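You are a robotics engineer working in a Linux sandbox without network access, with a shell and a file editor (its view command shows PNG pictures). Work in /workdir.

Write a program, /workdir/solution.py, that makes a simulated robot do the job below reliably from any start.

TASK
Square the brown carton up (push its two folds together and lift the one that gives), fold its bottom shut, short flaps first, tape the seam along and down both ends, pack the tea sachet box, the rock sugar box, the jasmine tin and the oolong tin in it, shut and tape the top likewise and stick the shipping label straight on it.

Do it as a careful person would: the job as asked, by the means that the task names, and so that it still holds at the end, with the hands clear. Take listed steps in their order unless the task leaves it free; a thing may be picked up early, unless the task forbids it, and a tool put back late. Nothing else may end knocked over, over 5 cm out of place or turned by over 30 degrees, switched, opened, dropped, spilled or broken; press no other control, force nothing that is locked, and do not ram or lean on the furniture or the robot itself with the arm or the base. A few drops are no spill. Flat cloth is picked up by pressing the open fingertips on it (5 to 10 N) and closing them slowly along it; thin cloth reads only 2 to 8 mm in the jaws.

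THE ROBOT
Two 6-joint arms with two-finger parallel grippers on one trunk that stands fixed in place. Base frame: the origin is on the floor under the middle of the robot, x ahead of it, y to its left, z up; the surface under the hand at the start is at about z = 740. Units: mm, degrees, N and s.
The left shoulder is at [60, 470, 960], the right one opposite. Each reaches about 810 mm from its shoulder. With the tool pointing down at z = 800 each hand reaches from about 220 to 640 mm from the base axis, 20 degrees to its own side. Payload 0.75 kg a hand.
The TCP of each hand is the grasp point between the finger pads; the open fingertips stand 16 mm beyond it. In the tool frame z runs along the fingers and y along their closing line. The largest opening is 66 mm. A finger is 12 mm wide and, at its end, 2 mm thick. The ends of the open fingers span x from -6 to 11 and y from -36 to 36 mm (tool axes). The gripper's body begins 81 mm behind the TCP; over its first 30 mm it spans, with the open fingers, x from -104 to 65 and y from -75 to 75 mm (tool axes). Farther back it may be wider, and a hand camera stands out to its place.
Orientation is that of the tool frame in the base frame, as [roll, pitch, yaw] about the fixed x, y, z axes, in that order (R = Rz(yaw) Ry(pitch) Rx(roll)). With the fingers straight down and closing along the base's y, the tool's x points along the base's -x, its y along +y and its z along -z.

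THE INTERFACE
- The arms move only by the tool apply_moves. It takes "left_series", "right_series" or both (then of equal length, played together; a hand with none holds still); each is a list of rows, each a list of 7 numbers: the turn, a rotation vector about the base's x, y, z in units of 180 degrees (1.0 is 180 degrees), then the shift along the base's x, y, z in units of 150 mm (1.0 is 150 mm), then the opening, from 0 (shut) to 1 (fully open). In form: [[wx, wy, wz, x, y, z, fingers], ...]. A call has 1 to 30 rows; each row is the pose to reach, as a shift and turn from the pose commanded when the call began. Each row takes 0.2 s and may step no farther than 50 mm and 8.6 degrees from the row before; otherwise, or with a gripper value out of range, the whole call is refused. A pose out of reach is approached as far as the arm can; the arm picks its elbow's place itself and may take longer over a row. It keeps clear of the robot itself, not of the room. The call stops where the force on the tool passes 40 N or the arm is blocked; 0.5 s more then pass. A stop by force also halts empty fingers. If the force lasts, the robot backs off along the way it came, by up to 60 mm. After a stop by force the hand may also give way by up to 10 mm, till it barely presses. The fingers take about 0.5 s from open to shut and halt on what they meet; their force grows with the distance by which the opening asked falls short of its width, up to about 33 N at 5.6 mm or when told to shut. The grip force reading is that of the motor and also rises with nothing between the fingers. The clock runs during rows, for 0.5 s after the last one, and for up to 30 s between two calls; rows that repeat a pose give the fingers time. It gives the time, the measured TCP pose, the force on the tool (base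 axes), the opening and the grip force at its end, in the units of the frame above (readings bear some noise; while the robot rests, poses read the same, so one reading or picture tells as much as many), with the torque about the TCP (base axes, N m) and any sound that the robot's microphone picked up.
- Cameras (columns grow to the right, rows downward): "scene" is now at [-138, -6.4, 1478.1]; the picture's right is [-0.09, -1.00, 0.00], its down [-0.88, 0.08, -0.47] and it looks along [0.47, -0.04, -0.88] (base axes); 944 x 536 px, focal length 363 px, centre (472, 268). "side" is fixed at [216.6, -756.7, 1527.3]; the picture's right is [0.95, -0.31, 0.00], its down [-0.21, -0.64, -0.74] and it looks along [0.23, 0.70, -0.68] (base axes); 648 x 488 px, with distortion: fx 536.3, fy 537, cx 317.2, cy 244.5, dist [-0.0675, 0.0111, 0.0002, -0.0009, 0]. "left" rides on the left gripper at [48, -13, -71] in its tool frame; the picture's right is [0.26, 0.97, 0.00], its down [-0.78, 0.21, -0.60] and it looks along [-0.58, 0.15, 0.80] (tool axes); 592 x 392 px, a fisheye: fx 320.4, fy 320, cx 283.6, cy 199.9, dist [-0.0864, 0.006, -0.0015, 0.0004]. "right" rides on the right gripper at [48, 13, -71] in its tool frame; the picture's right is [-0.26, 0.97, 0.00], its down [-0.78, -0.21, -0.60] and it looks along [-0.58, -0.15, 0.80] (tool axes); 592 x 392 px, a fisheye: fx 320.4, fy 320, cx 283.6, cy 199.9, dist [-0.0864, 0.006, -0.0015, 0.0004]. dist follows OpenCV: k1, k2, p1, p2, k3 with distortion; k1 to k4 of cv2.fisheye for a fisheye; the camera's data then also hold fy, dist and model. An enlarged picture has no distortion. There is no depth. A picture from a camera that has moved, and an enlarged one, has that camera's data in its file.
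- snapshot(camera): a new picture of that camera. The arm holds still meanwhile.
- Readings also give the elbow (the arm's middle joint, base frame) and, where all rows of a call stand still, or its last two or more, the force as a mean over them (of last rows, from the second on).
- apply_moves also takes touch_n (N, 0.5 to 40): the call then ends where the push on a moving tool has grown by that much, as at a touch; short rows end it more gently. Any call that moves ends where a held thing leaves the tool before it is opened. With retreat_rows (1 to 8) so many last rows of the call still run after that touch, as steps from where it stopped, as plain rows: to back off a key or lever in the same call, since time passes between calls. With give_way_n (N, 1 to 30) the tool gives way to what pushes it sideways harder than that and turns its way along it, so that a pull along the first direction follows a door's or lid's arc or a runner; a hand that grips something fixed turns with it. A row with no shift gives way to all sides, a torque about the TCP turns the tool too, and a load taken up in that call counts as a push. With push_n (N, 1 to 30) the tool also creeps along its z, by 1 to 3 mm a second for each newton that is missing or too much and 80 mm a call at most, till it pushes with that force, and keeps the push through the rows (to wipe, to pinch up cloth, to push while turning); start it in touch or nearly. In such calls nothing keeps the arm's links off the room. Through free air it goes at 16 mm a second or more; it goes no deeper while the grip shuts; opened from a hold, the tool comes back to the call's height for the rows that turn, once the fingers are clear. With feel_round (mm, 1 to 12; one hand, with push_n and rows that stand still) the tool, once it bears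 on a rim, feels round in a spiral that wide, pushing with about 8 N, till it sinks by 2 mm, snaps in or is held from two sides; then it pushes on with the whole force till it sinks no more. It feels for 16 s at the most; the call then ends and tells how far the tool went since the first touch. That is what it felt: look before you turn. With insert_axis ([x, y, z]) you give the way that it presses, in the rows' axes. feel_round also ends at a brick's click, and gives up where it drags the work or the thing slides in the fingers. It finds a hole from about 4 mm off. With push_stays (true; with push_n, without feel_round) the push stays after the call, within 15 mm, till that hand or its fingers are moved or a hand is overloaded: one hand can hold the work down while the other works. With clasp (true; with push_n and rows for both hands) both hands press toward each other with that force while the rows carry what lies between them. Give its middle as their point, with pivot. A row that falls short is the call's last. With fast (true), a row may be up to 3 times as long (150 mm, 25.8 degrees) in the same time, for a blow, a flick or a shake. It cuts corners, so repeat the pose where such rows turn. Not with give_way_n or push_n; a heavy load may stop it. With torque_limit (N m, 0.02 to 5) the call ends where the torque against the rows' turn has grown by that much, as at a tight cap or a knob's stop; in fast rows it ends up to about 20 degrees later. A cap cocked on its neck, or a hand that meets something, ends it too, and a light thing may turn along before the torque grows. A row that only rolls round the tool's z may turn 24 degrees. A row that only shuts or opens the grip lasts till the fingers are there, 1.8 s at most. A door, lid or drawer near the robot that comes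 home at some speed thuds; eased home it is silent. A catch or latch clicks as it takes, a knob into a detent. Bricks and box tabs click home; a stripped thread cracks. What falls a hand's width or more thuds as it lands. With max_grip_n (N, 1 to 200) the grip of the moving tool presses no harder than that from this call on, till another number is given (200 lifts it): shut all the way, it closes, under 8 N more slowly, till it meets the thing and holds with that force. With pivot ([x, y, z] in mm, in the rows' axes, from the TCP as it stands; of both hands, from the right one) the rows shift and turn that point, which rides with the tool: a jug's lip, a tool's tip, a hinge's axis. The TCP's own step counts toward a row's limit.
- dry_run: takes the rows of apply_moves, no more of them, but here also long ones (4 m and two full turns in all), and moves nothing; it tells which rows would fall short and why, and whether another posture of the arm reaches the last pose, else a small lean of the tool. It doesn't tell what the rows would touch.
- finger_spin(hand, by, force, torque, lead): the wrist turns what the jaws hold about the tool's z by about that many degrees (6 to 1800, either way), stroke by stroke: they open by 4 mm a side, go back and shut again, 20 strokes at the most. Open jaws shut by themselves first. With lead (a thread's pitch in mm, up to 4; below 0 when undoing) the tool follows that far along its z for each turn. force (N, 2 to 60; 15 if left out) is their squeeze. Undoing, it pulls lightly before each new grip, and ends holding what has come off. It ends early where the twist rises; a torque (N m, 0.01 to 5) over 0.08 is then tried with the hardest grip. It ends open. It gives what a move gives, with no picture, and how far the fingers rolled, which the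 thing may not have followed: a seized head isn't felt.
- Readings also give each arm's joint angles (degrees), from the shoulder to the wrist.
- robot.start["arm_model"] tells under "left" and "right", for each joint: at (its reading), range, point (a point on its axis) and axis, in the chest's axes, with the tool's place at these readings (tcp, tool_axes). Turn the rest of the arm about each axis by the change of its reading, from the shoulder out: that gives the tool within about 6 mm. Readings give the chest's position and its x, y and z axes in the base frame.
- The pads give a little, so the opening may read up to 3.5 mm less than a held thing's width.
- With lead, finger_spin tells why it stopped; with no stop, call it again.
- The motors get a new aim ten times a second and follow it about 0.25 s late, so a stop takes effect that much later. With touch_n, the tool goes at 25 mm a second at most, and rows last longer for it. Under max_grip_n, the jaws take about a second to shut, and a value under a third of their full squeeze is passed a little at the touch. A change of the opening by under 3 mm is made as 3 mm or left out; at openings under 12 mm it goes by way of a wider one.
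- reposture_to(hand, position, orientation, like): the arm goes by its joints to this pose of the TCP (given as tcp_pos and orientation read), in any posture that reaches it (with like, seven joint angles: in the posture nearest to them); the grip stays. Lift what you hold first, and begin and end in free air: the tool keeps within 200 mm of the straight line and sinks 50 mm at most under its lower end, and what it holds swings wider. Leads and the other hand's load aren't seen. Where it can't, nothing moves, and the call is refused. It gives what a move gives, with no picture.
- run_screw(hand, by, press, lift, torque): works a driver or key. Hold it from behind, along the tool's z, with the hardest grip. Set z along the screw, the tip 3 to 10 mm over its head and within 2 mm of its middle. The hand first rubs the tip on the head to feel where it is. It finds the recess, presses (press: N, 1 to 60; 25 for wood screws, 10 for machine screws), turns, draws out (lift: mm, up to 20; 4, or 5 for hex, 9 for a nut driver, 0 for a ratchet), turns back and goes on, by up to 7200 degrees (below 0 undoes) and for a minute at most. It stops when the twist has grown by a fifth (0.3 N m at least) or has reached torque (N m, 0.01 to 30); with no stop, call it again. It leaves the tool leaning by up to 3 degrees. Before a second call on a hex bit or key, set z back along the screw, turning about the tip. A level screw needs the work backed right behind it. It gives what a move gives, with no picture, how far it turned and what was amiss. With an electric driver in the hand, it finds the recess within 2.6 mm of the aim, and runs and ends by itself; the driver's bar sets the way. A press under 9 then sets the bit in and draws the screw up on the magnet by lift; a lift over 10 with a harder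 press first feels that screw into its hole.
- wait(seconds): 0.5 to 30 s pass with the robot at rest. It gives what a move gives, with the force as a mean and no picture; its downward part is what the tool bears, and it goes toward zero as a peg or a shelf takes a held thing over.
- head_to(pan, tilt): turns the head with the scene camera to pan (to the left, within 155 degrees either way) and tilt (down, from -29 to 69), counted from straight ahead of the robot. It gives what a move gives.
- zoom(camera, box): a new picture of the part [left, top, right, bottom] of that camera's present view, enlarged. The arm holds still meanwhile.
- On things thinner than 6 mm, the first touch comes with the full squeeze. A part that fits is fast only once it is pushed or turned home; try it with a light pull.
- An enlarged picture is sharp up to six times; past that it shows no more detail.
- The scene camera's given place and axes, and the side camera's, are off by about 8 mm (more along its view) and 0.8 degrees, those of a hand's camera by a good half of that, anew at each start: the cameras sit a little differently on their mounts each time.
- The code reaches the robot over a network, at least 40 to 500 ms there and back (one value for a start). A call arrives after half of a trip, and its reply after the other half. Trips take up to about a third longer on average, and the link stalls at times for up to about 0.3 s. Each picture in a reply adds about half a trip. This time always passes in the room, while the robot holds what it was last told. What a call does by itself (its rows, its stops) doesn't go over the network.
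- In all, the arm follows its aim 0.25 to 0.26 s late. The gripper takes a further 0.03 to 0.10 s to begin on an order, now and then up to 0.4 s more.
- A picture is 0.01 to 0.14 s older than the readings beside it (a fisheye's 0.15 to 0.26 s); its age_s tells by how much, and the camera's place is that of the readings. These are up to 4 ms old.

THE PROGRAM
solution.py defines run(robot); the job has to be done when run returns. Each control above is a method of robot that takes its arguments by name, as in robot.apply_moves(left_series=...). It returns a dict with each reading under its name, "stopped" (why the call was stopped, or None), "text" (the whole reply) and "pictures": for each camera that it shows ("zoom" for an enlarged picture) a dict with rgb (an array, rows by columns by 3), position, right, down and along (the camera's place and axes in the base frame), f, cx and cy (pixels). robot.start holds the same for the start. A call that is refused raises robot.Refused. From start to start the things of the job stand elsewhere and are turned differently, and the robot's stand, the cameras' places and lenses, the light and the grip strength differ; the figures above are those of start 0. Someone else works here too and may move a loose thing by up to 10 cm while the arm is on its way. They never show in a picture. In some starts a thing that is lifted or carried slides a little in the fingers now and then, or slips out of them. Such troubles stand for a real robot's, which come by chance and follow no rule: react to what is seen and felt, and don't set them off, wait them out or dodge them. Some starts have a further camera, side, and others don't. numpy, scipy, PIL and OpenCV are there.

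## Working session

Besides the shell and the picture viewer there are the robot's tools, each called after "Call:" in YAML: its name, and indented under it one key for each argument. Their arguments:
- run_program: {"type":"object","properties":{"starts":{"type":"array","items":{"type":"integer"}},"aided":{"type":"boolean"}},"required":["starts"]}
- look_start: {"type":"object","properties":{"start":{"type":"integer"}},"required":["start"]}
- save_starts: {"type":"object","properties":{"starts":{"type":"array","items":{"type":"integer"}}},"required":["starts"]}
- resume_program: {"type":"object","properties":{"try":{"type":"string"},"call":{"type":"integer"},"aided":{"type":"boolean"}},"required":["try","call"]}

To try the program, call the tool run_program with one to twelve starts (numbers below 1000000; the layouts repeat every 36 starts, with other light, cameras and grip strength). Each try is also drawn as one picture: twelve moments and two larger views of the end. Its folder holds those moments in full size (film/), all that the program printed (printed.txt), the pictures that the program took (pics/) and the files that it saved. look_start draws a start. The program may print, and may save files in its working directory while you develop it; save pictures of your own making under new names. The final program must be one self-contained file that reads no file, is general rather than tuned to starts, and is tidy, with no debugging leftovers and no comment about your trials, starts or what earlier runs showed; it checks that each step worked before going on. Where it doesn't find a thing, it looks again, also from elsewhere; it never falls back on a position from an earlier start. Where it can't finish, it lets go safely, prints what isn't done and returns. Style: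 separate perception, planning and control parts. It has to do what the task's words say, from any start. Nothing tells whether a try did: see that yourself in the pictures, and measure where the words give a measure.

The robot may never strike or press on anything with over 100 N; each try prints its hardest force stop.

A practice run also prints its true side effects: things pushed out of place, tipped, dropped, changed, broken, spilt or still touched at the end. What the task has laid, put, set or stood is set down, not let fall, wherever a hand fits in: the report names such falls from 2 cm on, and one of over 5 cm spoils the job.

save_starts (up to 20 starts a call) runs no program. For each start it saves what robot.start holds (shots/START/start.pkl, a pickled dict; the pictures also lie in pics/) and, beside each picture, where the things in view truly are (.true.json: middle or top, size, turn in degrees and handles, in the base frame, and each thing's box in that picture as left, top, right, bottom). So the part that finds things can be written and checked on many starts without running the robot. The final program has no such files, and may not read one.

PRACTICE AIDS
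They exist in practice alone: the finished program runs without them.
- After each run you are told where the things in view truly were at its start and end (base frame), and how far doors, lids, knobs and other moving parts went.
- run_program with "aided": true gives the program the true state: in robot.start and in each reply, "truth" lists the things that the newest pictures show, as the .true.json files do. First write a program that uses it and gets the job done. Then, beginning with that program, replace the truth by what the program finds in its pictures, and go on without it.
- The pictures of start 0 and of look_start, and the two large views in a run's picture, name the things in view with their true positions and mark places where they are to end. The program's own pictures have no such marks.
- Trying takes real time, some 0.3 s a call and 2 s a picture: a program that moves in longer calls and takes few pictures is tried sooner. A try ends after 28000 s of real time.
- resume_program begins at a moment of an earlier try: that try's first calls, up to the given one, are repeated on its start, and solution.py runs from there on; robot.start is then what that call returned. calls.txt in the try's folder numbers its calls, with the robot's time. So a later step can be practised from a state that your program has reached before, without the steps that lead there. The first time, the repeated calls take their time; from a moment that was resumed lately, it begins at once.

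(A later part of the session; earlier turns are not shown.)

```bash
cd /workdir; cat src/i_job.py
```

```text
# ======================================================================================
# The job: its steps
# ======================================================================================

# Where the carton may stand for each part of the work: values of x, of y and of its heading, the best ones first.
SQUARING_PLACES = (375, 395, 360), (0, -20, 20, 45, 70), (0, -10, 10, -20)
WORK_PLACES = (350, 368, 332, 385, 315), (-20, 0, -40, 20, -60, 45, -85), (142, 135, 150, 125)
FLIP_PLACES = (350, 370, 330, 390, 310), (-20, 0, 20, 45), (90, 80, 100)
FLIPPED_PLACES = (350, 370, 330, 305, 280), (-20, 0, 20, 45, 70), (90, 78, 66)
OPEN_PLACES = (340, 355, 370, 325), (25, 40, 10, 55, -10), (134, 142, 124)
LABEL_PLACES = (350, 368, 332, 385), (-20, 0, -40, 20), (142, 135, 150, 120, 105)
SETTING = 3  # seconds for which a crease is held bent, so that it springs back less


class Job(Crew):
    """Each step first looks at how things stand, so that it can be tried again; it raises Trouble if it fails."""

    def __init__(self, robot):
        super().__init__(robot)
        self.held = {}  # for each hand that carries something, its name and how it lies in the tool
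        self.packed = []
        self.roller = None  # gives the right hand's goal for a station of the tape's run
        self.crowding = 0  # how far the goods may lie in the way, where the table is small

    def steps(self):
        return [('look the table over', self.survey), ('clear the goods out of the way', self.clear_table),
                ('square the carton up', self.square_up), ('stand it bottom up', self.stand_up),
                ('fold its bottom shut', self.shut_bottom), ('tape the bottom', self.tape),
                ('turn the carton upright', self.turn_over), ('open its top wide', self.splay),
                ('pack the goods', self.pack), ('shut the top', self.shut_top), ('tape the top', self.tape),
                ('stick the label on', self.label), ('take the hands away', self.park)]

    def persist(self, step, tries=4):
        for left in reversed(range(tries)):
            try:
                return step()
            except Trouble:
                self.withdraw()
                if not left:
                    raise

    def withdraw(self):
        """Frees the hands after a mishap; only the tape gun and the label stay in theirs."""
        for hand in (RIGHT, LEFT):
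            name, filled = self.held.get(hand, [None])[0], self.motion[hand].opening > 10
            if name in GOODS and filled:
                self.motion.feel(hand, -Z, 250, step=6)
            if name != LABEL and not (name == GUN and filled):
                self.held.pop(hand, None)
                self.loads.pop(hand, None)
            self.back_off(hand)

    def give_up(self):
        with contextlib.suppress(Trouble):
            if self.held.get(RIGHT, [None])[0] == GUN:
                self.lay_gun_down()
            self.park()

    def take(self, hand, name, held, balls):
        self.held[hand], self.loads[hand] = (name, held), balls

    def release(self, hand, opening):
        self.motion.grip(hand, opening, max_grip_n=200)
        self.held.pop(hand, None)
        self.loads.pop(hand, None)

    def check_width(self, hand, width, what, within=6):
        if abs(self.motion[hand].opening - width) > within:
            raise Trouble(f'the {hand} hand does not hold the {what}')

    def check_arrival(self, *hands, within=10):
        if any(np.linalg.norm(self.motion[hand].miss()) > within for hand in hands):
            raise Trouble('a hand was held back')

    # ---- The goods

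    def unpacked(self):
        return [name for name in GOODS if name not in self.packed]

    def pick_up(self, hand, name, held):
        grasp = holding(self.world[name], held, FULL_OPENING)
        self.motion.go(hand, raised(grasp, 45))
        self.motion.settle(hand)
        self.motion.go(hand, grasp, step=10, free=False)
        self.check_arrival(hand)
        self.motion.grip(hand, 0, max_grip_n=12)
        self.check_width(hand, width_in(held), name)
        self.take(hand, name, held, cover([held]))
        self.motion.shift(hand, Z * 62, step=15)

    def put_down(self, hand, goal):
        name, held = self.held[hand]
        self.motion.go(hand, raised(goal, 48))
        self.motion.go(hand, goal, step=8, free=False)
        self.check_width(hand, width_in(held), name)
        self.world[name] = Pose(self.motion[hand].p, goal.R).place(held)
        self.release(hand, min(width_in(held) + 9, FULL_OPENING))
        self.motion.shift(hand, Z * 52, step=15)

    def stow(self, name):
        hand, held, target = self.approach(name, partial(removals, self.world, name, self.crowding),
                                           lambda option: [carrying(option[0], self.world[name], *option[1:])])
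        self.pick_up(hand, name, held)
        end = raised(holding(target, held), 2)
        self.motion.go(hand, raised(end, 60), step=18)
        self.put_down(hand, end)
        self.world[name] = target

    def drag(self, ways):
        """Sets the fingertips on what lies under them, and draws that along."""
        motion, pressed = self.motion, {}
        for hand, (_, first, *others), *_ in ways:
            motion.go(hand, raised(first, 14))
            if not motion.feel(hand, -Z, 24, point=HEEL):
                raise Trouble('there is nothing under the fingers')
            level = (motion[hand].at(HEEL) - first.p - first.R @ HEEL)[2]
            pressed[hand] = [raised(goal, level)._replace(force=-Z * 6) for goal in (first, *others)]
            motion.go(hand, pressed[hand][0], free=False)
        motion.move(pressed, step=10, turn=3, free=False)
        motion.move({hand: [motion.shifted(hand, Z * up, force=NO_FORCE) for up in (0, 50)] for hand in pressed}, step=15)

    def pull(self, name):
        shift, lean = self.approach(name, partial(pulls, self.world, name), lambda pull: [pulling(self.world[name], *pull)])
        self.drag([pulling(self.world[name], shift, lean)])
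        self.world[name] = self.world[name]._replace(p=self.world[name].p + shift)

    def clear_table(self):
        """Brings the goods that are still to be packed to where they are handy but not in the way."""
        for _ in range(14):
            for name in self.take_stock(GUN, FEEDER, *self.unpacked()):
                self.locate(name)
            self.packed += [name for name in self.unpacked() if self.world.in_box(self.world[name].p)]
            astray = [name for name in self.unpacked() if not is_stowed(self.world[name], self.crowding, 12)]
            if not astray:
                return
            astray.sort(key=lambda name: -self.world[name].p[1])
            if name := next((name for name in astray if any(removals(self.world, name, self.crowding))), None):
                self.stow(name)
            elif name := next((name for name in astray if any(pulls(self.world, name))), None):
                self.pull(name)
            else:
                self.crowding = min(self.crowding + 20, 60)
        raise Trouble('the goods are still in the way')

    # ---- Erecting the carton

    def square_up(self):
        self.clear_table()
        for height in (6.5, 5.8, 7.3, 5, 6.5, 8):
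            if is_flat(self.inspect(loose=20)):
                self.bring_carton(SQUARING_PLACES, squaring_ways)
            if self.world[CARTON].opened > 78:
                return
            self.approach(CARTON, lambda: [None], lambda _: each_hand(beside_folds(self.world[CARTON], 14, 60)))
            tube = self.world[CARTON]
            if hold := self.push_folds(tube, height) if is_flat(tube) else self.meet_folds(tube):
                self.raise_fold(tube, *hold)
                self.world[CARTON] = tube._replace(opened=85)
        raise Trouble('the folds do not give')

    def span(self, tube):
        return (self.motion[LEFT].at(TOE) - self.motion[RIGHT].at(TOE)) @ tube.left

    def close_on_folds(self, tube, height):
        """The left fingertips stand on the table; the right ones, at this height, slide the carton up to them."""
        motion, arm = self.motion, self.motion[RIGHT]
        motion.together(beside_folds(tube, 10, 15))
        for hand in HANDS:
            motion.feel(hand, -Z, 25)
        tips = {hand: motion[hand].at(TOE) for hand in HANDS}
        motion.together({LEFT: at_fold(LEFT, tube, tips[LEFT], -Z * 4), RIGHT: at_fold(RIGHT, tube, tips[RIGHT] + Z * 11)},
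                        free=False)
        for inward in np.arange(0, 42, 3.5):
            motion.go(RIGHT, at_fold(RIGHT, tube, tips[RIGHT] + tube.left * inward + Z * height), free=False)
            miss = arm.miss(TOE)
            if self.span(tube) < 369 and miss @ tube.left > 4 or self.span(tube) < 355:
                break
            arm.steer(0.7 * (miss if self.span(tube) > 371 else Z * miss[2]))
        return {hand: tip + tube.left * (tube.left @ (motion[hand].at(TOE) - tip)) + Z * height * (hand == RIGHT)
                for hand, tip in tips.items()}

    def push_folds(self, tube, height):
        """Pushes the folds together and lifts the right one. If it gives, returns the foot and the hinge for raising it."""
        motion, left = self.motion, tube.left
        tips = self.close_on_folds(tube, height)

        def pushing(force):
            return {hand: at_fold(hand, tube, tips[hand], -left * OUTWARD[hand] * force - Z * 5 * (hand == LEFT))
                    for hand in HANDS}

        force = felt = 0
        while felt < 26.5 and force < 36 and self.span(tube) > 353:
            force += np.clip(28.5 - felt, 2, 8)
            motion.together(pushing(force), free=False)
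            felt = (motion[LEFT].force - motion[RIGHT].force) @ left / 2
        if self.span(tube) > 353:
            hinge = tips[RIGHT] + left * 150
            motion.go(RIGHT, on_arc(tube, hinge, 16, left * force), step=6, free=False)
            if self.span(tube) > 335:
                return motion[LEFT].at(TOE), hinge
        motion.move({hand: [motion.shifted(hand, by, force=NO_FORCE) for by in (Z * 0, Z * 25 + left * OUTWARD[hand] * 20)]
                     for hand in HANDS}, step=8)

    def meet_folds(self, tube):
        self.motion.together(beside_folds(tube, 14, 10))
        self.motion.together(beside_folds(tube, 2, 6), step=6, free=False)
        return tube.at(112, 6), tube.at(-112, 8)

    def raise_fold(self, tube, foot, hinge):
        """Raises the right fold, and bends the walls on so far that they spring back to square."""
        motion, left = self.motion, tube.left
        motion.together(*[raising_fold(tube, foot, hinge, angle) for angle in (24, 32, 45, 58, 70, 80) if angle > tube.opened],
                        step=8, free=False)
        motion.go(RIGHT, on_arc(tube, hinge, 90, left * 2 - Z * 11), step=8, free=False)
        motion.go(LEFT, motion.shifted(LEFT, left * 50 + Z * 5, force=NO_FORCE), step=6)
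        motion.shift(LEFT, Z * 150 + left * 20)
        motion.go(RIGHT, *[on_arc(tube, hinge, angle, (left * cos(angle) - Z * sin(angle)) * 7 - Z * 4)
                           for angle in (105, 120, 133, 142)], step=8, free=False)
        motion.rest(SETTING)
        motion.go(RIGHT, *[on_arc(tube, hinge, angle, up=(142 - angle) * 0.15) for angle in (130, 115, 100, 85)], step=8, free=False)
        motion.shift(RIGHT, Z * 60)

    def stand_up(self):
        """Tilts the carton up by its short flaps; that ends close to the robot, so it is then carried to its work place."""
        if isinstance(self.inspect(), Box):
            return
        self.square_up()
        ends = places(Box(0, 0, 90), (290, 310, 275), (0, -20, 20, 40), (90,))
        box = self.approach(CARTON, lambda: ends, lambda box: standing_ways(self.world[CARTON], box))
        motion, tube = self.motion, self.world[CARTON]
        place, _ = self.best_place(box, WORK_PLACES, [
            lambda place, wish=wish: leading_ways(box, place, BY_BOTH_ENDS) + wish(place) for wish in BOTTOM_WISHES])
        poses, ways = standing_up(tube, box), leading_ways(box, place, BY_BOTH_ENDS)
        try:
            motion.together(pinching_ends(poses[0], 50, 68, 8))
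            motion.together(pinching_ends(poses[0], 50), step=12, free=False)
            motion.together(*[pinching_ends(poses[0], opening) for opening in (12, 0, 0)], free=False)
            for hand in HANDS:
                self.check_width(hand, BOARD, 'flap', 3)
            motion.together(*[pinching_ends(pose, 0) for pose in poses[1:]], step=16, turn=4.5, free=False)
            for hand, goals, *_ in ways:
                motion.grip(hand, 26)
                self.pinch(hand, goals[1]._replace(opening=26))
            self.lead(ways)
        except Trouble:
            self.withdraw()
        if not isinstance(self.inspect(place, box, tube), Box):
            raise Trouble('the carton does not stand')

    # ---- Moving the carton

    def best_place(self, carton, spots, wishes):
        """A place with room for the ways that the first wish gives, else the second, and so on; and that wish."""
        options = [(place, wish) for wish in wishes for place in safe_places(self.world, carton, spots)]
        return choose(options, lambda option: option[1](option[0]), self.world.blocks(CARTON, *self.packed), 0.85)

    def bring_carton(self, spots, *wishes):
        """Brings the carton to where the ways that are to follow have room, unless they have it already."""
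        blocks, safe = self.world.blocks(CARTON, *self.packed), safe_places(self.world, self.world[CARTON], spots)

        def ready(wish, room):
            carton = self.world[CARTON]
            return (self.world.footing(carton) > min(0, *map(self.world.footing, safe)) - 12
                    and any(stands_at(carton, place, 30) for place in safe) and rate_all(wish(carton), blocks) > room)

        if ready(wishes[0], 0.7):
            return
        place, wish = self.best_place(self.world[CARTON], spots, wishes)
        room = rate_all(wish(place), blocks)
        for share in (0.7, 0.7, 0.6, 0.45, 0.3, 0.15, 0):
            if ready(wish, share * room):
                return
            carton = self.world[CARTON]
            mover = self.drag_flat if is_flat(carton) else self.slide_box if min(carton.flaps[2:]) > 30 else self.lead_box
            self.inspect(mover(place), loose=0.1 if is_flat(carton) else 5)
        raise Trouble('the carton does not come along')

    def drag_flat(self, place):
        end, ways = self.approach(CARTON, lambda: itertools.islice(drags(self.world, place), 1), lambda option: option[1])
        self.drag(ways)
        return end

    def lead_box(self, place):
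        grips = self.approach(CARTON, lambda: flap_grips(self.world[CARTON]),
                              lambda grips: leading_ways(self.world[CARTON], place, grips), *self.packed)
        ways = leading_ways(self.world[CARTON], place, grips)
        for hand, goals, *_ in ways:
            self.motion.go(hand, goals[0])
< truncated lines 291-392 >
...lf.approach(CARTON, lambda: [None], lambda _: packing_ways(self.world[CARTON])[:1], *self.packed)
        self.motion.go(RIGHT, steadying(self.world[CARTON], 50, 76))
        self.pinch(RIGHT, steadying(self.world[CARTON], 50))
        self.loads[RIGHT] = NO_BALLS
        self.locate(CARTON, loose=3)
        for name in self.unpacked():
            self.put_in(name, BERTHS[name])
        self.release(RIGHT, 40)
        self.motion.go(RIGHT, backed(self.motion[RIGHT].goal, 70), step=14)
        self.check_contents()

    def check_contents(self):
        """What doesn't show in the carton may be hidden by its walls, so it only counts as left out if it is seen elsewhere."""
        self.inspect()
        picture, = self.close_pictures(CARTON)
        self.take_stock(*[name for name, kind in GOODS.items()
                          if not any(map(self.world.in_box, picture.patches(kind.paint, FLOOR + 2 * kind.half[2], 150)))])
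        self.packed = [name for name in GOODS if self.world.in_box(self.world[name].p)]
        if self.unpacked():
            raise Trouble(f'the {self.unpacked()[0]} is not in the carton')

    def put_in(self, name, berth):
        motion, box = self.motion, self.world[CARTON]
        held = self.approach(name, lambda: grasps(self.world[name], [berth.lean]),
                             lambda held: [picking(LEFT, self.world[name], held)._replace(bend=1)])
        self.pick_up(LEFT, name, held)
        goals = setting_in(box, held, berth)
        self.begin([Way(LEFT, goals, bend=1)], CARTON, *GOODS)
        motion.go(LEFT, goals[1], step=18)
        motion.settle(LEFT)
        self.put_down(LEFT, goals[-1])
        self.packed.append(name)
        if berth.shoved:
            motion.go(LEFT, *shoving(box, berth.shoved), step=9, free=False)
            self.world[name] = self.world[name]._replace(p=at_height(box.at(np.sign(berth.shoved) * 82), self.world[name].p[2]))
        motion.go(LEFT, goals[1]._replace(opening=None), goals[0]._replace(opening=None), step=18)

    def shut_top(self):
        """The short flaps spring up, so the right hand's rail holds them down till the far long flap is over them."""
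        self.inspect(loose=15)
        self.bring_carton(WORK_PLACES, *TOP_WISHES)
        self.fold_short_flaps(58)
        self.approach(CARTON, lambda: [None], lambda _: shutting_ways(self.world[CARTON]), *self.packed)
        motion, box = self.motion, self.world[CARTON]
        motion.go(LEFT, far_flap(box, box.far, 32))
        motion.go(RIGHT, railing(box, 105))
        motion.settle(RIGHT)
        motion.go(RIGHT, railing(box, 50), railing(box, 25, 3), railing(box, 15, 5), railing(box, 4, 7), step=8, free=False)
        motion.go(LEFT, *[far_flap(box, angle) for angle in np.linspace(box.far, 50, 5)], step=10, free=False)
        self.check_arrival(LEFT, within=18)
        motion.go(RIGHT, railing(box, 15, back=5), railing(box, 50, back=35), railing(box, 80, back=110), step=10)
        motion.go(LEFT, far_flap(box, 70), far_flap(box, 90, force=10), step=10, free=False)
        self.check_arrival(LEFT, within=18)
        self.world[CARTON] = box.folded(88, 88, 90, box.near)
        self.begin(shutting_ways(box)[2:], CARTON, *self.packed)
        motion.go(RIGHT, near_flap(box, box.near, 35))
        motion.go(RIGHT, *[near_flap(box, angle) for angle in np.linspace(box.near, 70, 6)], near_flap(box, 90, force=10),
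                  step=10, free=False)
        self.check_arrival(RIGHT, within=18)
        motion.together(*[{LEFT: far_flap(box, *station), RIGHT: near_flap(box, *station)} for station in LEAVING_FLAP], step=10)
        self.check_long_flaps(box, 47)

    # ---- The tape

    def take_gun(self):
        options = list(itertools.product((10, 16, 6), (-45, -25, -65)))
        option = self.approach(GUN, lambda: options, lambda option: [fetching(self.world[GUN], *option)])
        motion, goals = self.motion, fetching(self.world[GUN], *option).goals
        for goal in goals[1:3]:
            motion.go(RIGHT, goal, step=12)
            motion.settle(RIGHT)
        self.check_arrival(RIGHT)
        motion.go(RIGHT, *[goals[2]._replace(opening=opening) for opening in (25, 0, 0)], free=False, max_grip_n=200)
        self.check_width(RIGHT, 22, GUN, 4)
        self.take(RIGHT, GUN, GUN_HELD, gun_balls(GUN_HELD))
        motion.go(RIGHT, *goals[3:], step=15, free=False)

    def gauge_gun(self):
        """Looks how the gun lies in the hand, as it can slide and turn there."""
        arm, held = self.motion[RIGHT], self.held[RIGHT][1]
        self.check_width(RIGHT, 22, GUN, 5)
        tool = Pose(arm.p, arm.R)
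        pictures = self.sight.pictures(tool.at(*held.p), 190, [RIGHT])
        held = find_gun_in_hand(pictures, tool, held, self.world.blocks(GUN)) or held
        self.take(RIGHT, GUN, held, gun_balls(held))
        return held

    def aim_gun(self, box, stations):
        """Makes up for the gun's turn in the hand as far as the arm can then still follow the stations."""
        held = self.gauge_gun()
        for share in (1, 0.7, 0.4, 0):
            self.roller = partial(rolling, box, eased(held, share))
            if self.motion.reaches({RIGHT: [self.roller(*station) for station in stations]}):
                return
        raise Unreachable('the tape gun has turned too far in the hand')

    def roll(self, stations, normal, force, sunk=0):
        """Runs the roller along a face and presses on it, making up for the tape's drag and the grip's give."""
        arm = self.motion[RIGHT]
        for station in stations:
            goal = self.roller(*station)
            for _ in range(3):
                self.motion.go(RIGHT, goal._replace(p=goal.p - normal * sunk, force=-normal * force),
                               step=6, turn=3.5, free=False)
                miss = arm.miss(goal.point)
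                sunk = np.clip(sunk + 0.7 * miss @ normal, -8, 18)
                arm.steer(0.7 * (miss - normal * (miss @ normal)))
                if np.linalg.norm(miss) < 7:
                    break
            if np.linalg.norm(miss) > 14:
                raise Trouble('the tape gun is off its track')
        return sunk

    def swing_gun(self, box, stations, trim):
        """Takes the roller through the air; of what was steered since the trim was taken, only the sideways part stays."""
        arm = self.motion[RIGHT]
        arm.steer(trim - arm.trim[0] + box.across * ((arm.trim[0] - trim) @ box.across))
        self.motion.go(RIGHT, *[self.roller(*station) for station in stations], step=8, turn=4, free=False)

    def tape(self):
        if RIGHT in self.held:
            self.lay_gun_down()
        if self.is_taped():
            return
        self.bring_carton(WORK_PLACES, *TAPING_WISHES[1:])
        self.take_gun()
        motion, held = self.motion, self.gauge_gun()
        slant = self.approach(CARTON, lambda: SLANTS, lambda slant: taping_ways(self.world[CARTON], slant, held),
                              GUN, *self.packed)
        box = self.world[CARTON]
        motion.go(LEFT, astride(box, 75))
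        motion.settle(LEFT)
        self.loads[LEFT] = NO_BALLS
        motion.go(LEFT, *[astride(box, *station) for station in PRESSING_FLAPS], step=8, free=False)
        self.check_arrival(LEFT, within=12)
        self.world[CARTON] = box.folded(90, 90, 90, 90)
        box = self.locate(CARTON)
        self.run_tape(box, slant)
        motion.go(LEFT, motion.shifted(LEFT, Z * 70, force=NO_FORCE), step=10)
        del self.loads[LEFT]
        self.begin([Way(RIGHT, [self.roller(-250, 110, 100)], bend=-1)], GUN)
        self.lay_gun_down()
        if not self.is_taped():
            raise Trouble('the tape does not run along the seam and down both ends')

    def is_taped(self):
        box = self.inspect(loose=(1, 1, 20, 20))
        near, = self.close_pictures(CARTON)
        if min(box.far, box.near) < 80 or not (tape_shown(near, box, 0) and tape_shown(near, box, 1)):
            return False
        options = itertools.product((35, 50), (0, 25, -25, 45), (0, 90, -90, 180))
        option = choose(options, lambda option: [Way(RIGHT, [viewing_end(box, *option)] * 2)], self.world.blocks())
        self.begin([Way(RIGHT, [viewing_end(box, *option)] * 2)])
        return tape_shown(self.sight.picture(self.sight.shot(RIGHT)), box, -1)

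    def run_tape(self, box, slant):
        """Up one end, along the seam and down the other end, where the tape is cut."""
        motion = self.motion
        trim = self.start_tape(box, slant)
        self.swing_gun(box, over_edge(slant), trim)
        self.aim_gun(box, from_edge(box))
        sunk = self.roll(FIRST_HALF, Z, 7)
        motion.go(LEFT, motion.shifted(LEFT, Z * 45, force=NO_FORCE), step=10)
        motion.go(LEFT, motion.shifted(LEFT, box.across * 110 + Z * 10), beside_tape(box, 40))
        motion.go(LEFT, beside_tape(box, 2), beside_tape(box, 0, 12), step=8, free=False)
        self.roll(SECOND_HALF, Z, 7, sunk)
        self.swing_gun(box, OFF_EDGE, trim)
        self.roll(OFF_EDGE[-1:], NO_FORCE, 0)
        sunk = self.roll(down_end(box), box.along, 6)
        motion.sounds.clear()
        for cut in CUTS:
            sunk = self.roll([cut], box.along, 4, sunk)
            if 'snap' in motion.sounds:
                break
        self.swing_gun(box, AFTER_END[:1], trim)
        motion.go(RIGHT, *[self.roller(*station) for station in AFTER_END[1:]])

    def start_tape(self, box, slant):
        """Rolls up the first end, harder each time, till the tape is heard to run. Returns the arm's trim in free air."""
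        motion, (off, near) = self.motion, before_end(slant)
        motion.go(RIGHT, *[rolling(box, self.held[RIGHT][1], *station) for station in (ABOVE_END, off)])
        for force in (6.5, 8, 9.5):
            self.aim_gun(box, [near, *up_end(slant), *over_edge(slant)])
            motion.go(RIGHT, self.roller(*near))
            motion.settle(RIGHT, within=2)
            trim = motion[RIGHT].trim[0]
            motion.sounds.clear()
            sunk = self.roll(up_end(slant), -box.along, force)
            self.roll([top_of_end(slant, sunk)], -box.along, force, sunk)
            if motion.sounds.count('rip') > 1:
                return trim
            self.swing_gun(box, [(-140, -15, slant), off], trim)
        raise Trouble('the tape does not stick')

    def lay_gun_down(self):
        motion, place, held = self.motion, self.world[GUN], self.gauge_gun()

        def way(option):
            share, turn, lean, spin = option
            goals = raising(place._replace(R=rot(Z, turn) @ place.R), eased(held, share), lean, spin, 0)[::-1]
            return Way(RIGHT, goals + [raised(goals[-1], 75)._replace(opening=50)], gun_balls(held), -1)

        options = itertools.product((1, 0.6), (0, 8, -8, 18, -18), (16, 10), (-45, -25, -65))
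        goals = way(option := choose(options, lambda option: [way(option)], self.world.blocks(GUN), 0.6)).goals
        self.begin([way(option)], GUN)
        motion.settle(RIGHT)
        motion.go(RIGHT, *goals[1:-1], step=15, free=False)
        motion.grip(RIGHT, 30)
        self.release(RIGHT, 50)
        motion.go(RIGHT, goals[-1], step=20)
        self.locate(GUN, [RIGHT])

    # ---- The label

    def label(self):
        motion, box = self.motion, self.inspect(loose=0.1)
        if RIGHT in self.held or not self.label_shown(box):
            if RIGHT not in self.held:
                self.take_label()
            self.lay_label()
            box = self.world[CARTON]
        else:
            self.begin([dabbing_way(box)], CARTON, *self.packed)
            self.dab(box, (40, 0), (0, 0))
        self.dab(box, *DABS)
        motion.go(LEFT, motion.shifted(LEFT, Z * 80, force=NO_FORCE))
        box = self.inspect(loose=0.1)
        label = self.label_shown(box)
        if not label or abs(wrap(heading(label.R[:, 0]) - box.yaw)) > 6:
            raise Trouble('the label does not lie straight on the carton')

    def label_shown(self, box):
        return find_label(self.close_pictures(CARTON), label_on(box), 0.1)

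    def take_label(self):
        best = choose(LABEL_GRIPS, lambda grip: [peeling_way(self.world[FEEDER], grip)], self.world.blocks(FEEDER, CARTON))
        self.bring_carton(LABEL_PLACES, lambda box: [laying_way(box, best), dabbing_way(box)])
        grip = self.approach(FEEDER, lambda: LABEL_GRIPS, lambda grip: [
            peeling_way(self.world[FEEDER], grip), laying_way(self.world[CARTON], grip)], CARTON, *self.packed)
        motion, at = self.motion, partial(at_feeder, self.world[FEEDER], grip)
        motion.go(RIGHT, at(-25, 3, 30))
        motion.settle(RIGHT)
        motion.go(RIGHT, at(17, -3, 30), step=10)
        motion.settle(RIGHT)
        motion.go(RIGHT, *[at(17, -3, opening) for opening in (12, 0, 0)], free=False, max_grip_n=200)
        self.take(RIGHT, LABEL, grip, vec((0, 0, 45, 45), (0, 0, 80, 45)))
        motion.go(RIGHT, at(10, 15, 0), at(0, 60, 0), at(-20, 130, 0), step=8, free=False)

    def lay_label(self):
        """Lets the label's free end down first; the left hand holds that while the right one lets go."""
        motion, grip = self.motion, self.held[RIGHT][1]
        self.approach(CARTON, lambda: [None], lambda _: [laying_way(self.world[CARTON], grip)], *self.packed)
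        box = self.world[CARTON]
        motion.go(RIGHT, laying(box, grip, *LAYING[0]))
        motion.settle(RIGHT)
        wanted = label_on(box, *LAYING[0], 35)
        found = find_label(self.close_pictures(CARTON), wanted, 8)
        self.held.pop(RIGHT)
        self.loads[RIGHT] = NO_BALLS
        if found is None:
            raise Trouble('the label is not in the hand')
        aim = offset_against(box, wanted, found)
        motion.go(RIGHT, laying(aim, grip, *LAYING[0]), step=6)
        motion.go(RIGHT, *[laying(aim, grip, *station) for station in LAYING[1:]], step=6, free=False)
        self.begin([dabbing_way(box)], CARTON, *self.packed)
        self.dab(box, (40, 0), (0, 0))
        self.release(RIGHT, 10)
        motion.go(RIGHT, *[laying(aim, grip, *station, 10) for station in LEAVING_LABEL], step=8, free=False)
        self.park(RIGHT)

    def dab(self, box, *spots):
        """Presses on these spots of the label in turn, as wiping would push the carton along."""
        for spot in spots:
            lifted = raised(self.motion[LEFT].goal, 14)._replace(force=NO_FORCE)
            self.motion.go(LEFT, lifted, dabbing(box, *spot, 14))
            self.motion.go(LEFT, dabbing(box, *spot, 2), dabbing(box, *spot, 0, 6), step=6, free=False)


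def run(robot):
    job = Job(robot)
    steps = job.steps()
    for index, (_, step) in enumerate(steps):
        try:
            job.persist(step)
        except Trouble as trouble:
            job.give_up()
            print(f'Stopped, as {trouble}. Not done: ' + '; '.join(name for name, _ in steps[index:]))
            return
    print('The carton is packed, taped and labelled.')
```

```bash
cd /workdir; sed -n 288,395p src/i_job.py
```

```text
        ways = leading_ways(self.world[CARTON], place, grips)
        for hand, goals, *_ in ways:
            self.motion.go(hand, goals[0])
            self.pinch(hand, goals[1])
        self.lead(ways)
        return place

    def pinch(self, hand, goal):
        self.motion.go(hand, goal, step=12, free=False)
        self.check_arrival(hand)
        self.motion.go(hand, *[goal._replace(opening=opening) for opening in (12, 0, 0)], free=False, max_grip_n=200)
        self.check_width(hand, BOARD, 'flap', 3)

    def lead(self, ways):
        """Moves the carton by the flaps that the hands hold, and lets go."""
        self.motion.move({hand: goals[2:-1] for hand, goals, *_ in ways}, step=12, turn=4, free=False)
        self.motion.move({hand: [goals[-2]._replace(opening=30)] * 2 for hand, goals, *_ in ways}, free=False)
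        self.motion.move({hand: goals[-1:] for hand, goals, *_ in ways}, step=12)

    def slide_box(self, place):
        """Slides the shut carton between both hands."""
        self.approach(CARTON, lambda: [None], lambda _: sliding_ways(self.world[CARTON], place), *self.packed)
        motion, stations = self.motion, shifts(self.world[CARTON], place)
        motion.together(clasping(stations[0], 14, up=55))
        motion.together(clasping(stations[0], 14), step=14, free=False)
        self.check_arrival(*HANDS, within=15)
        motion.together(clasping(stations[0]), clasping(stations[0], 0, 6), step=5, free=False)
        motion.together(*[clasping(box, 0, 6, 4) for box in stations], clasping(place, 0, 6), step=14, turn=4, free=False)
        motion.together(clasping(place), clasping(place, 25), clasping(place, 30, up=70), step=10)
        return place

    def turn_over(self):
        self.clear_table()
        if self.inspect().rim == UPRIGHT:
            return
        end, _ = self.best_place(self.world[CARTON]._replace(rim=UPRIGHT), FLIPPED_PLACES, [
            lambda end: flipping_ways(end._replace(x=350, y=0), end)])
        self.bring_carton(FLIP_PLACES, lambda box: flipping_ways(box, end))
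        self.approach(CARTON, lambda: [None], lambda _: flipping_ways(self.world[CARTON], end))
        motion, start = self.motion, self.world[CARTON]
        try:
            motion.together(flipping(start, 90, 25, up=20), flipping(start, 90, 20))
            motion.settle(*HANDS)
            motion.together(flipping(start, 90), flipping(start, 90, 0, 8), step=5, free=False)
            motion.together(*turning_over(start, end, 8), flipping(end, -90, 0, 8), step=14, turn=5, free=False)
            motion.together(flipping(end, -90), flipping(end, -90, 25), step=6)
            motion.together(flipping(end, -90, 60, up=150))
        except Trouble:
            self.withdraw()
        box = self.inspect(end.folded(0, 0, 0, 0)._replace(rim=UPRIGHT))
        if tape_shown(*self.close_pictures(CARTON), box._replace(rim=ON_FLAPS), 0):
            self.inspect(start._replace(x=box.x, y=box.y, yaw=box.yaw))
            raise Trouble('the carton was not turned over')

    # ---- The flaps

    def fold_short_flaps(self, rest):
        self.approach(CARTON, lambda: [None], lambda _: short_flap_ways(self.world[CARTON]), *self.packed)
        motion, box = self.motion, self.world[CARTON]
        motion.together(*[at_short_flap(box, *station) for station in SHORT_START])
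        deep = SHORT_OVERBEND if box.rim == ON_FLAPS else ()
        motion.together(*[at_short_flap(box, *station) for station in (*SHORT_FOLD, *deep)], step=8, free=False)
        motion.rest(SETTING)
        motion.together(*[at_short_flap(box, *station) for station in SHORT_LEAVE], step=12)
        box = self.inspect(box._replace(left=rest, right=rest), loose=(20, 20, 5, 5))
        if min(box.left, box.right) < rest - 25:
            raise Trouble('a short flap is not folded in')

    def shut_bottom(self):
        self.inspect(loose=15)
        self.bring_carton(WORK_PLACES, *BOTTOM_WISHES)
        self.fold_short_flaps(88)
        self.approach(CARTON, lambda: [None], lambda _: long_flap_ways(self.world[CARTON]))
        motion, box = self.motion, self.world[CARTON]
        motion.together(at_long_flaps(box, 0, 25))
        for angle in (15, 30, 45, 60, 75, 90, 100):
            motion.together(at_long_flaps(box, angle), step=8, free=False)
            self.check_arrival(*HANDS, within=18)
        motion.rest(SETTING)
        motion.together(*[at_long_flaps(box, *station) for station in LEAVING_FLAP], step=10)
        self.check_long_flaps(box, 53)

    def check_long_flaps(self, box, rest):
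        box = self.inspect(box.folded(88, 88, rest, rest), loose=(1, 1, 20, 20))
        if min(box.far, box.near) < 33:
            raise Trouble('a long flap is not folded in')

    def splay(self):
        """Bends the long flaps outward, so that a hand fits between them."""
        self.inspect(loose=15)
        self.bring_carton(OPEN_PLACES, lambda box: splaying_ways(box) + packing_ways(box._replace(near=-45)), splaying_ways)
        self.approach(CARTON, lambda: [None], lambda _: splaying_ways(self.world[CARTON]))
        box = self.world[CARTON]
        ways = {way.hand: way.goals for way in splaying_ways(box)}
        self.motion.move({hand: goals[:2] for hand, goals in ways.items()}, step=12)
        self.motion.move({hand: goals[2:] for hand, goals in ways.items()}, step=9)
        box = self.inspect(box._replace(far=-48, near=-48), loose=(5, 5, 20, 20))
        if max(box.far, box.near) > -35:
            raise Trouble('a long flap is not bent out')

    def pack(self):
        self.inspect()
        self.clear_table()
        self.bring_carton(OPEN_PLACES, packing_ways)
        self.approach(CARTON, lambda: [None], lambda _: packing_ways(self.world[CARTON])[:1], *self.packed)
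        self.motion.go(RIGHT, steadying(self.world[CARTON], 50, 76))
        self.pinch(RIGHT, steadying(self.world[CARTON], 50))
        self.loads[RIGHT] = NO_BALLS
```

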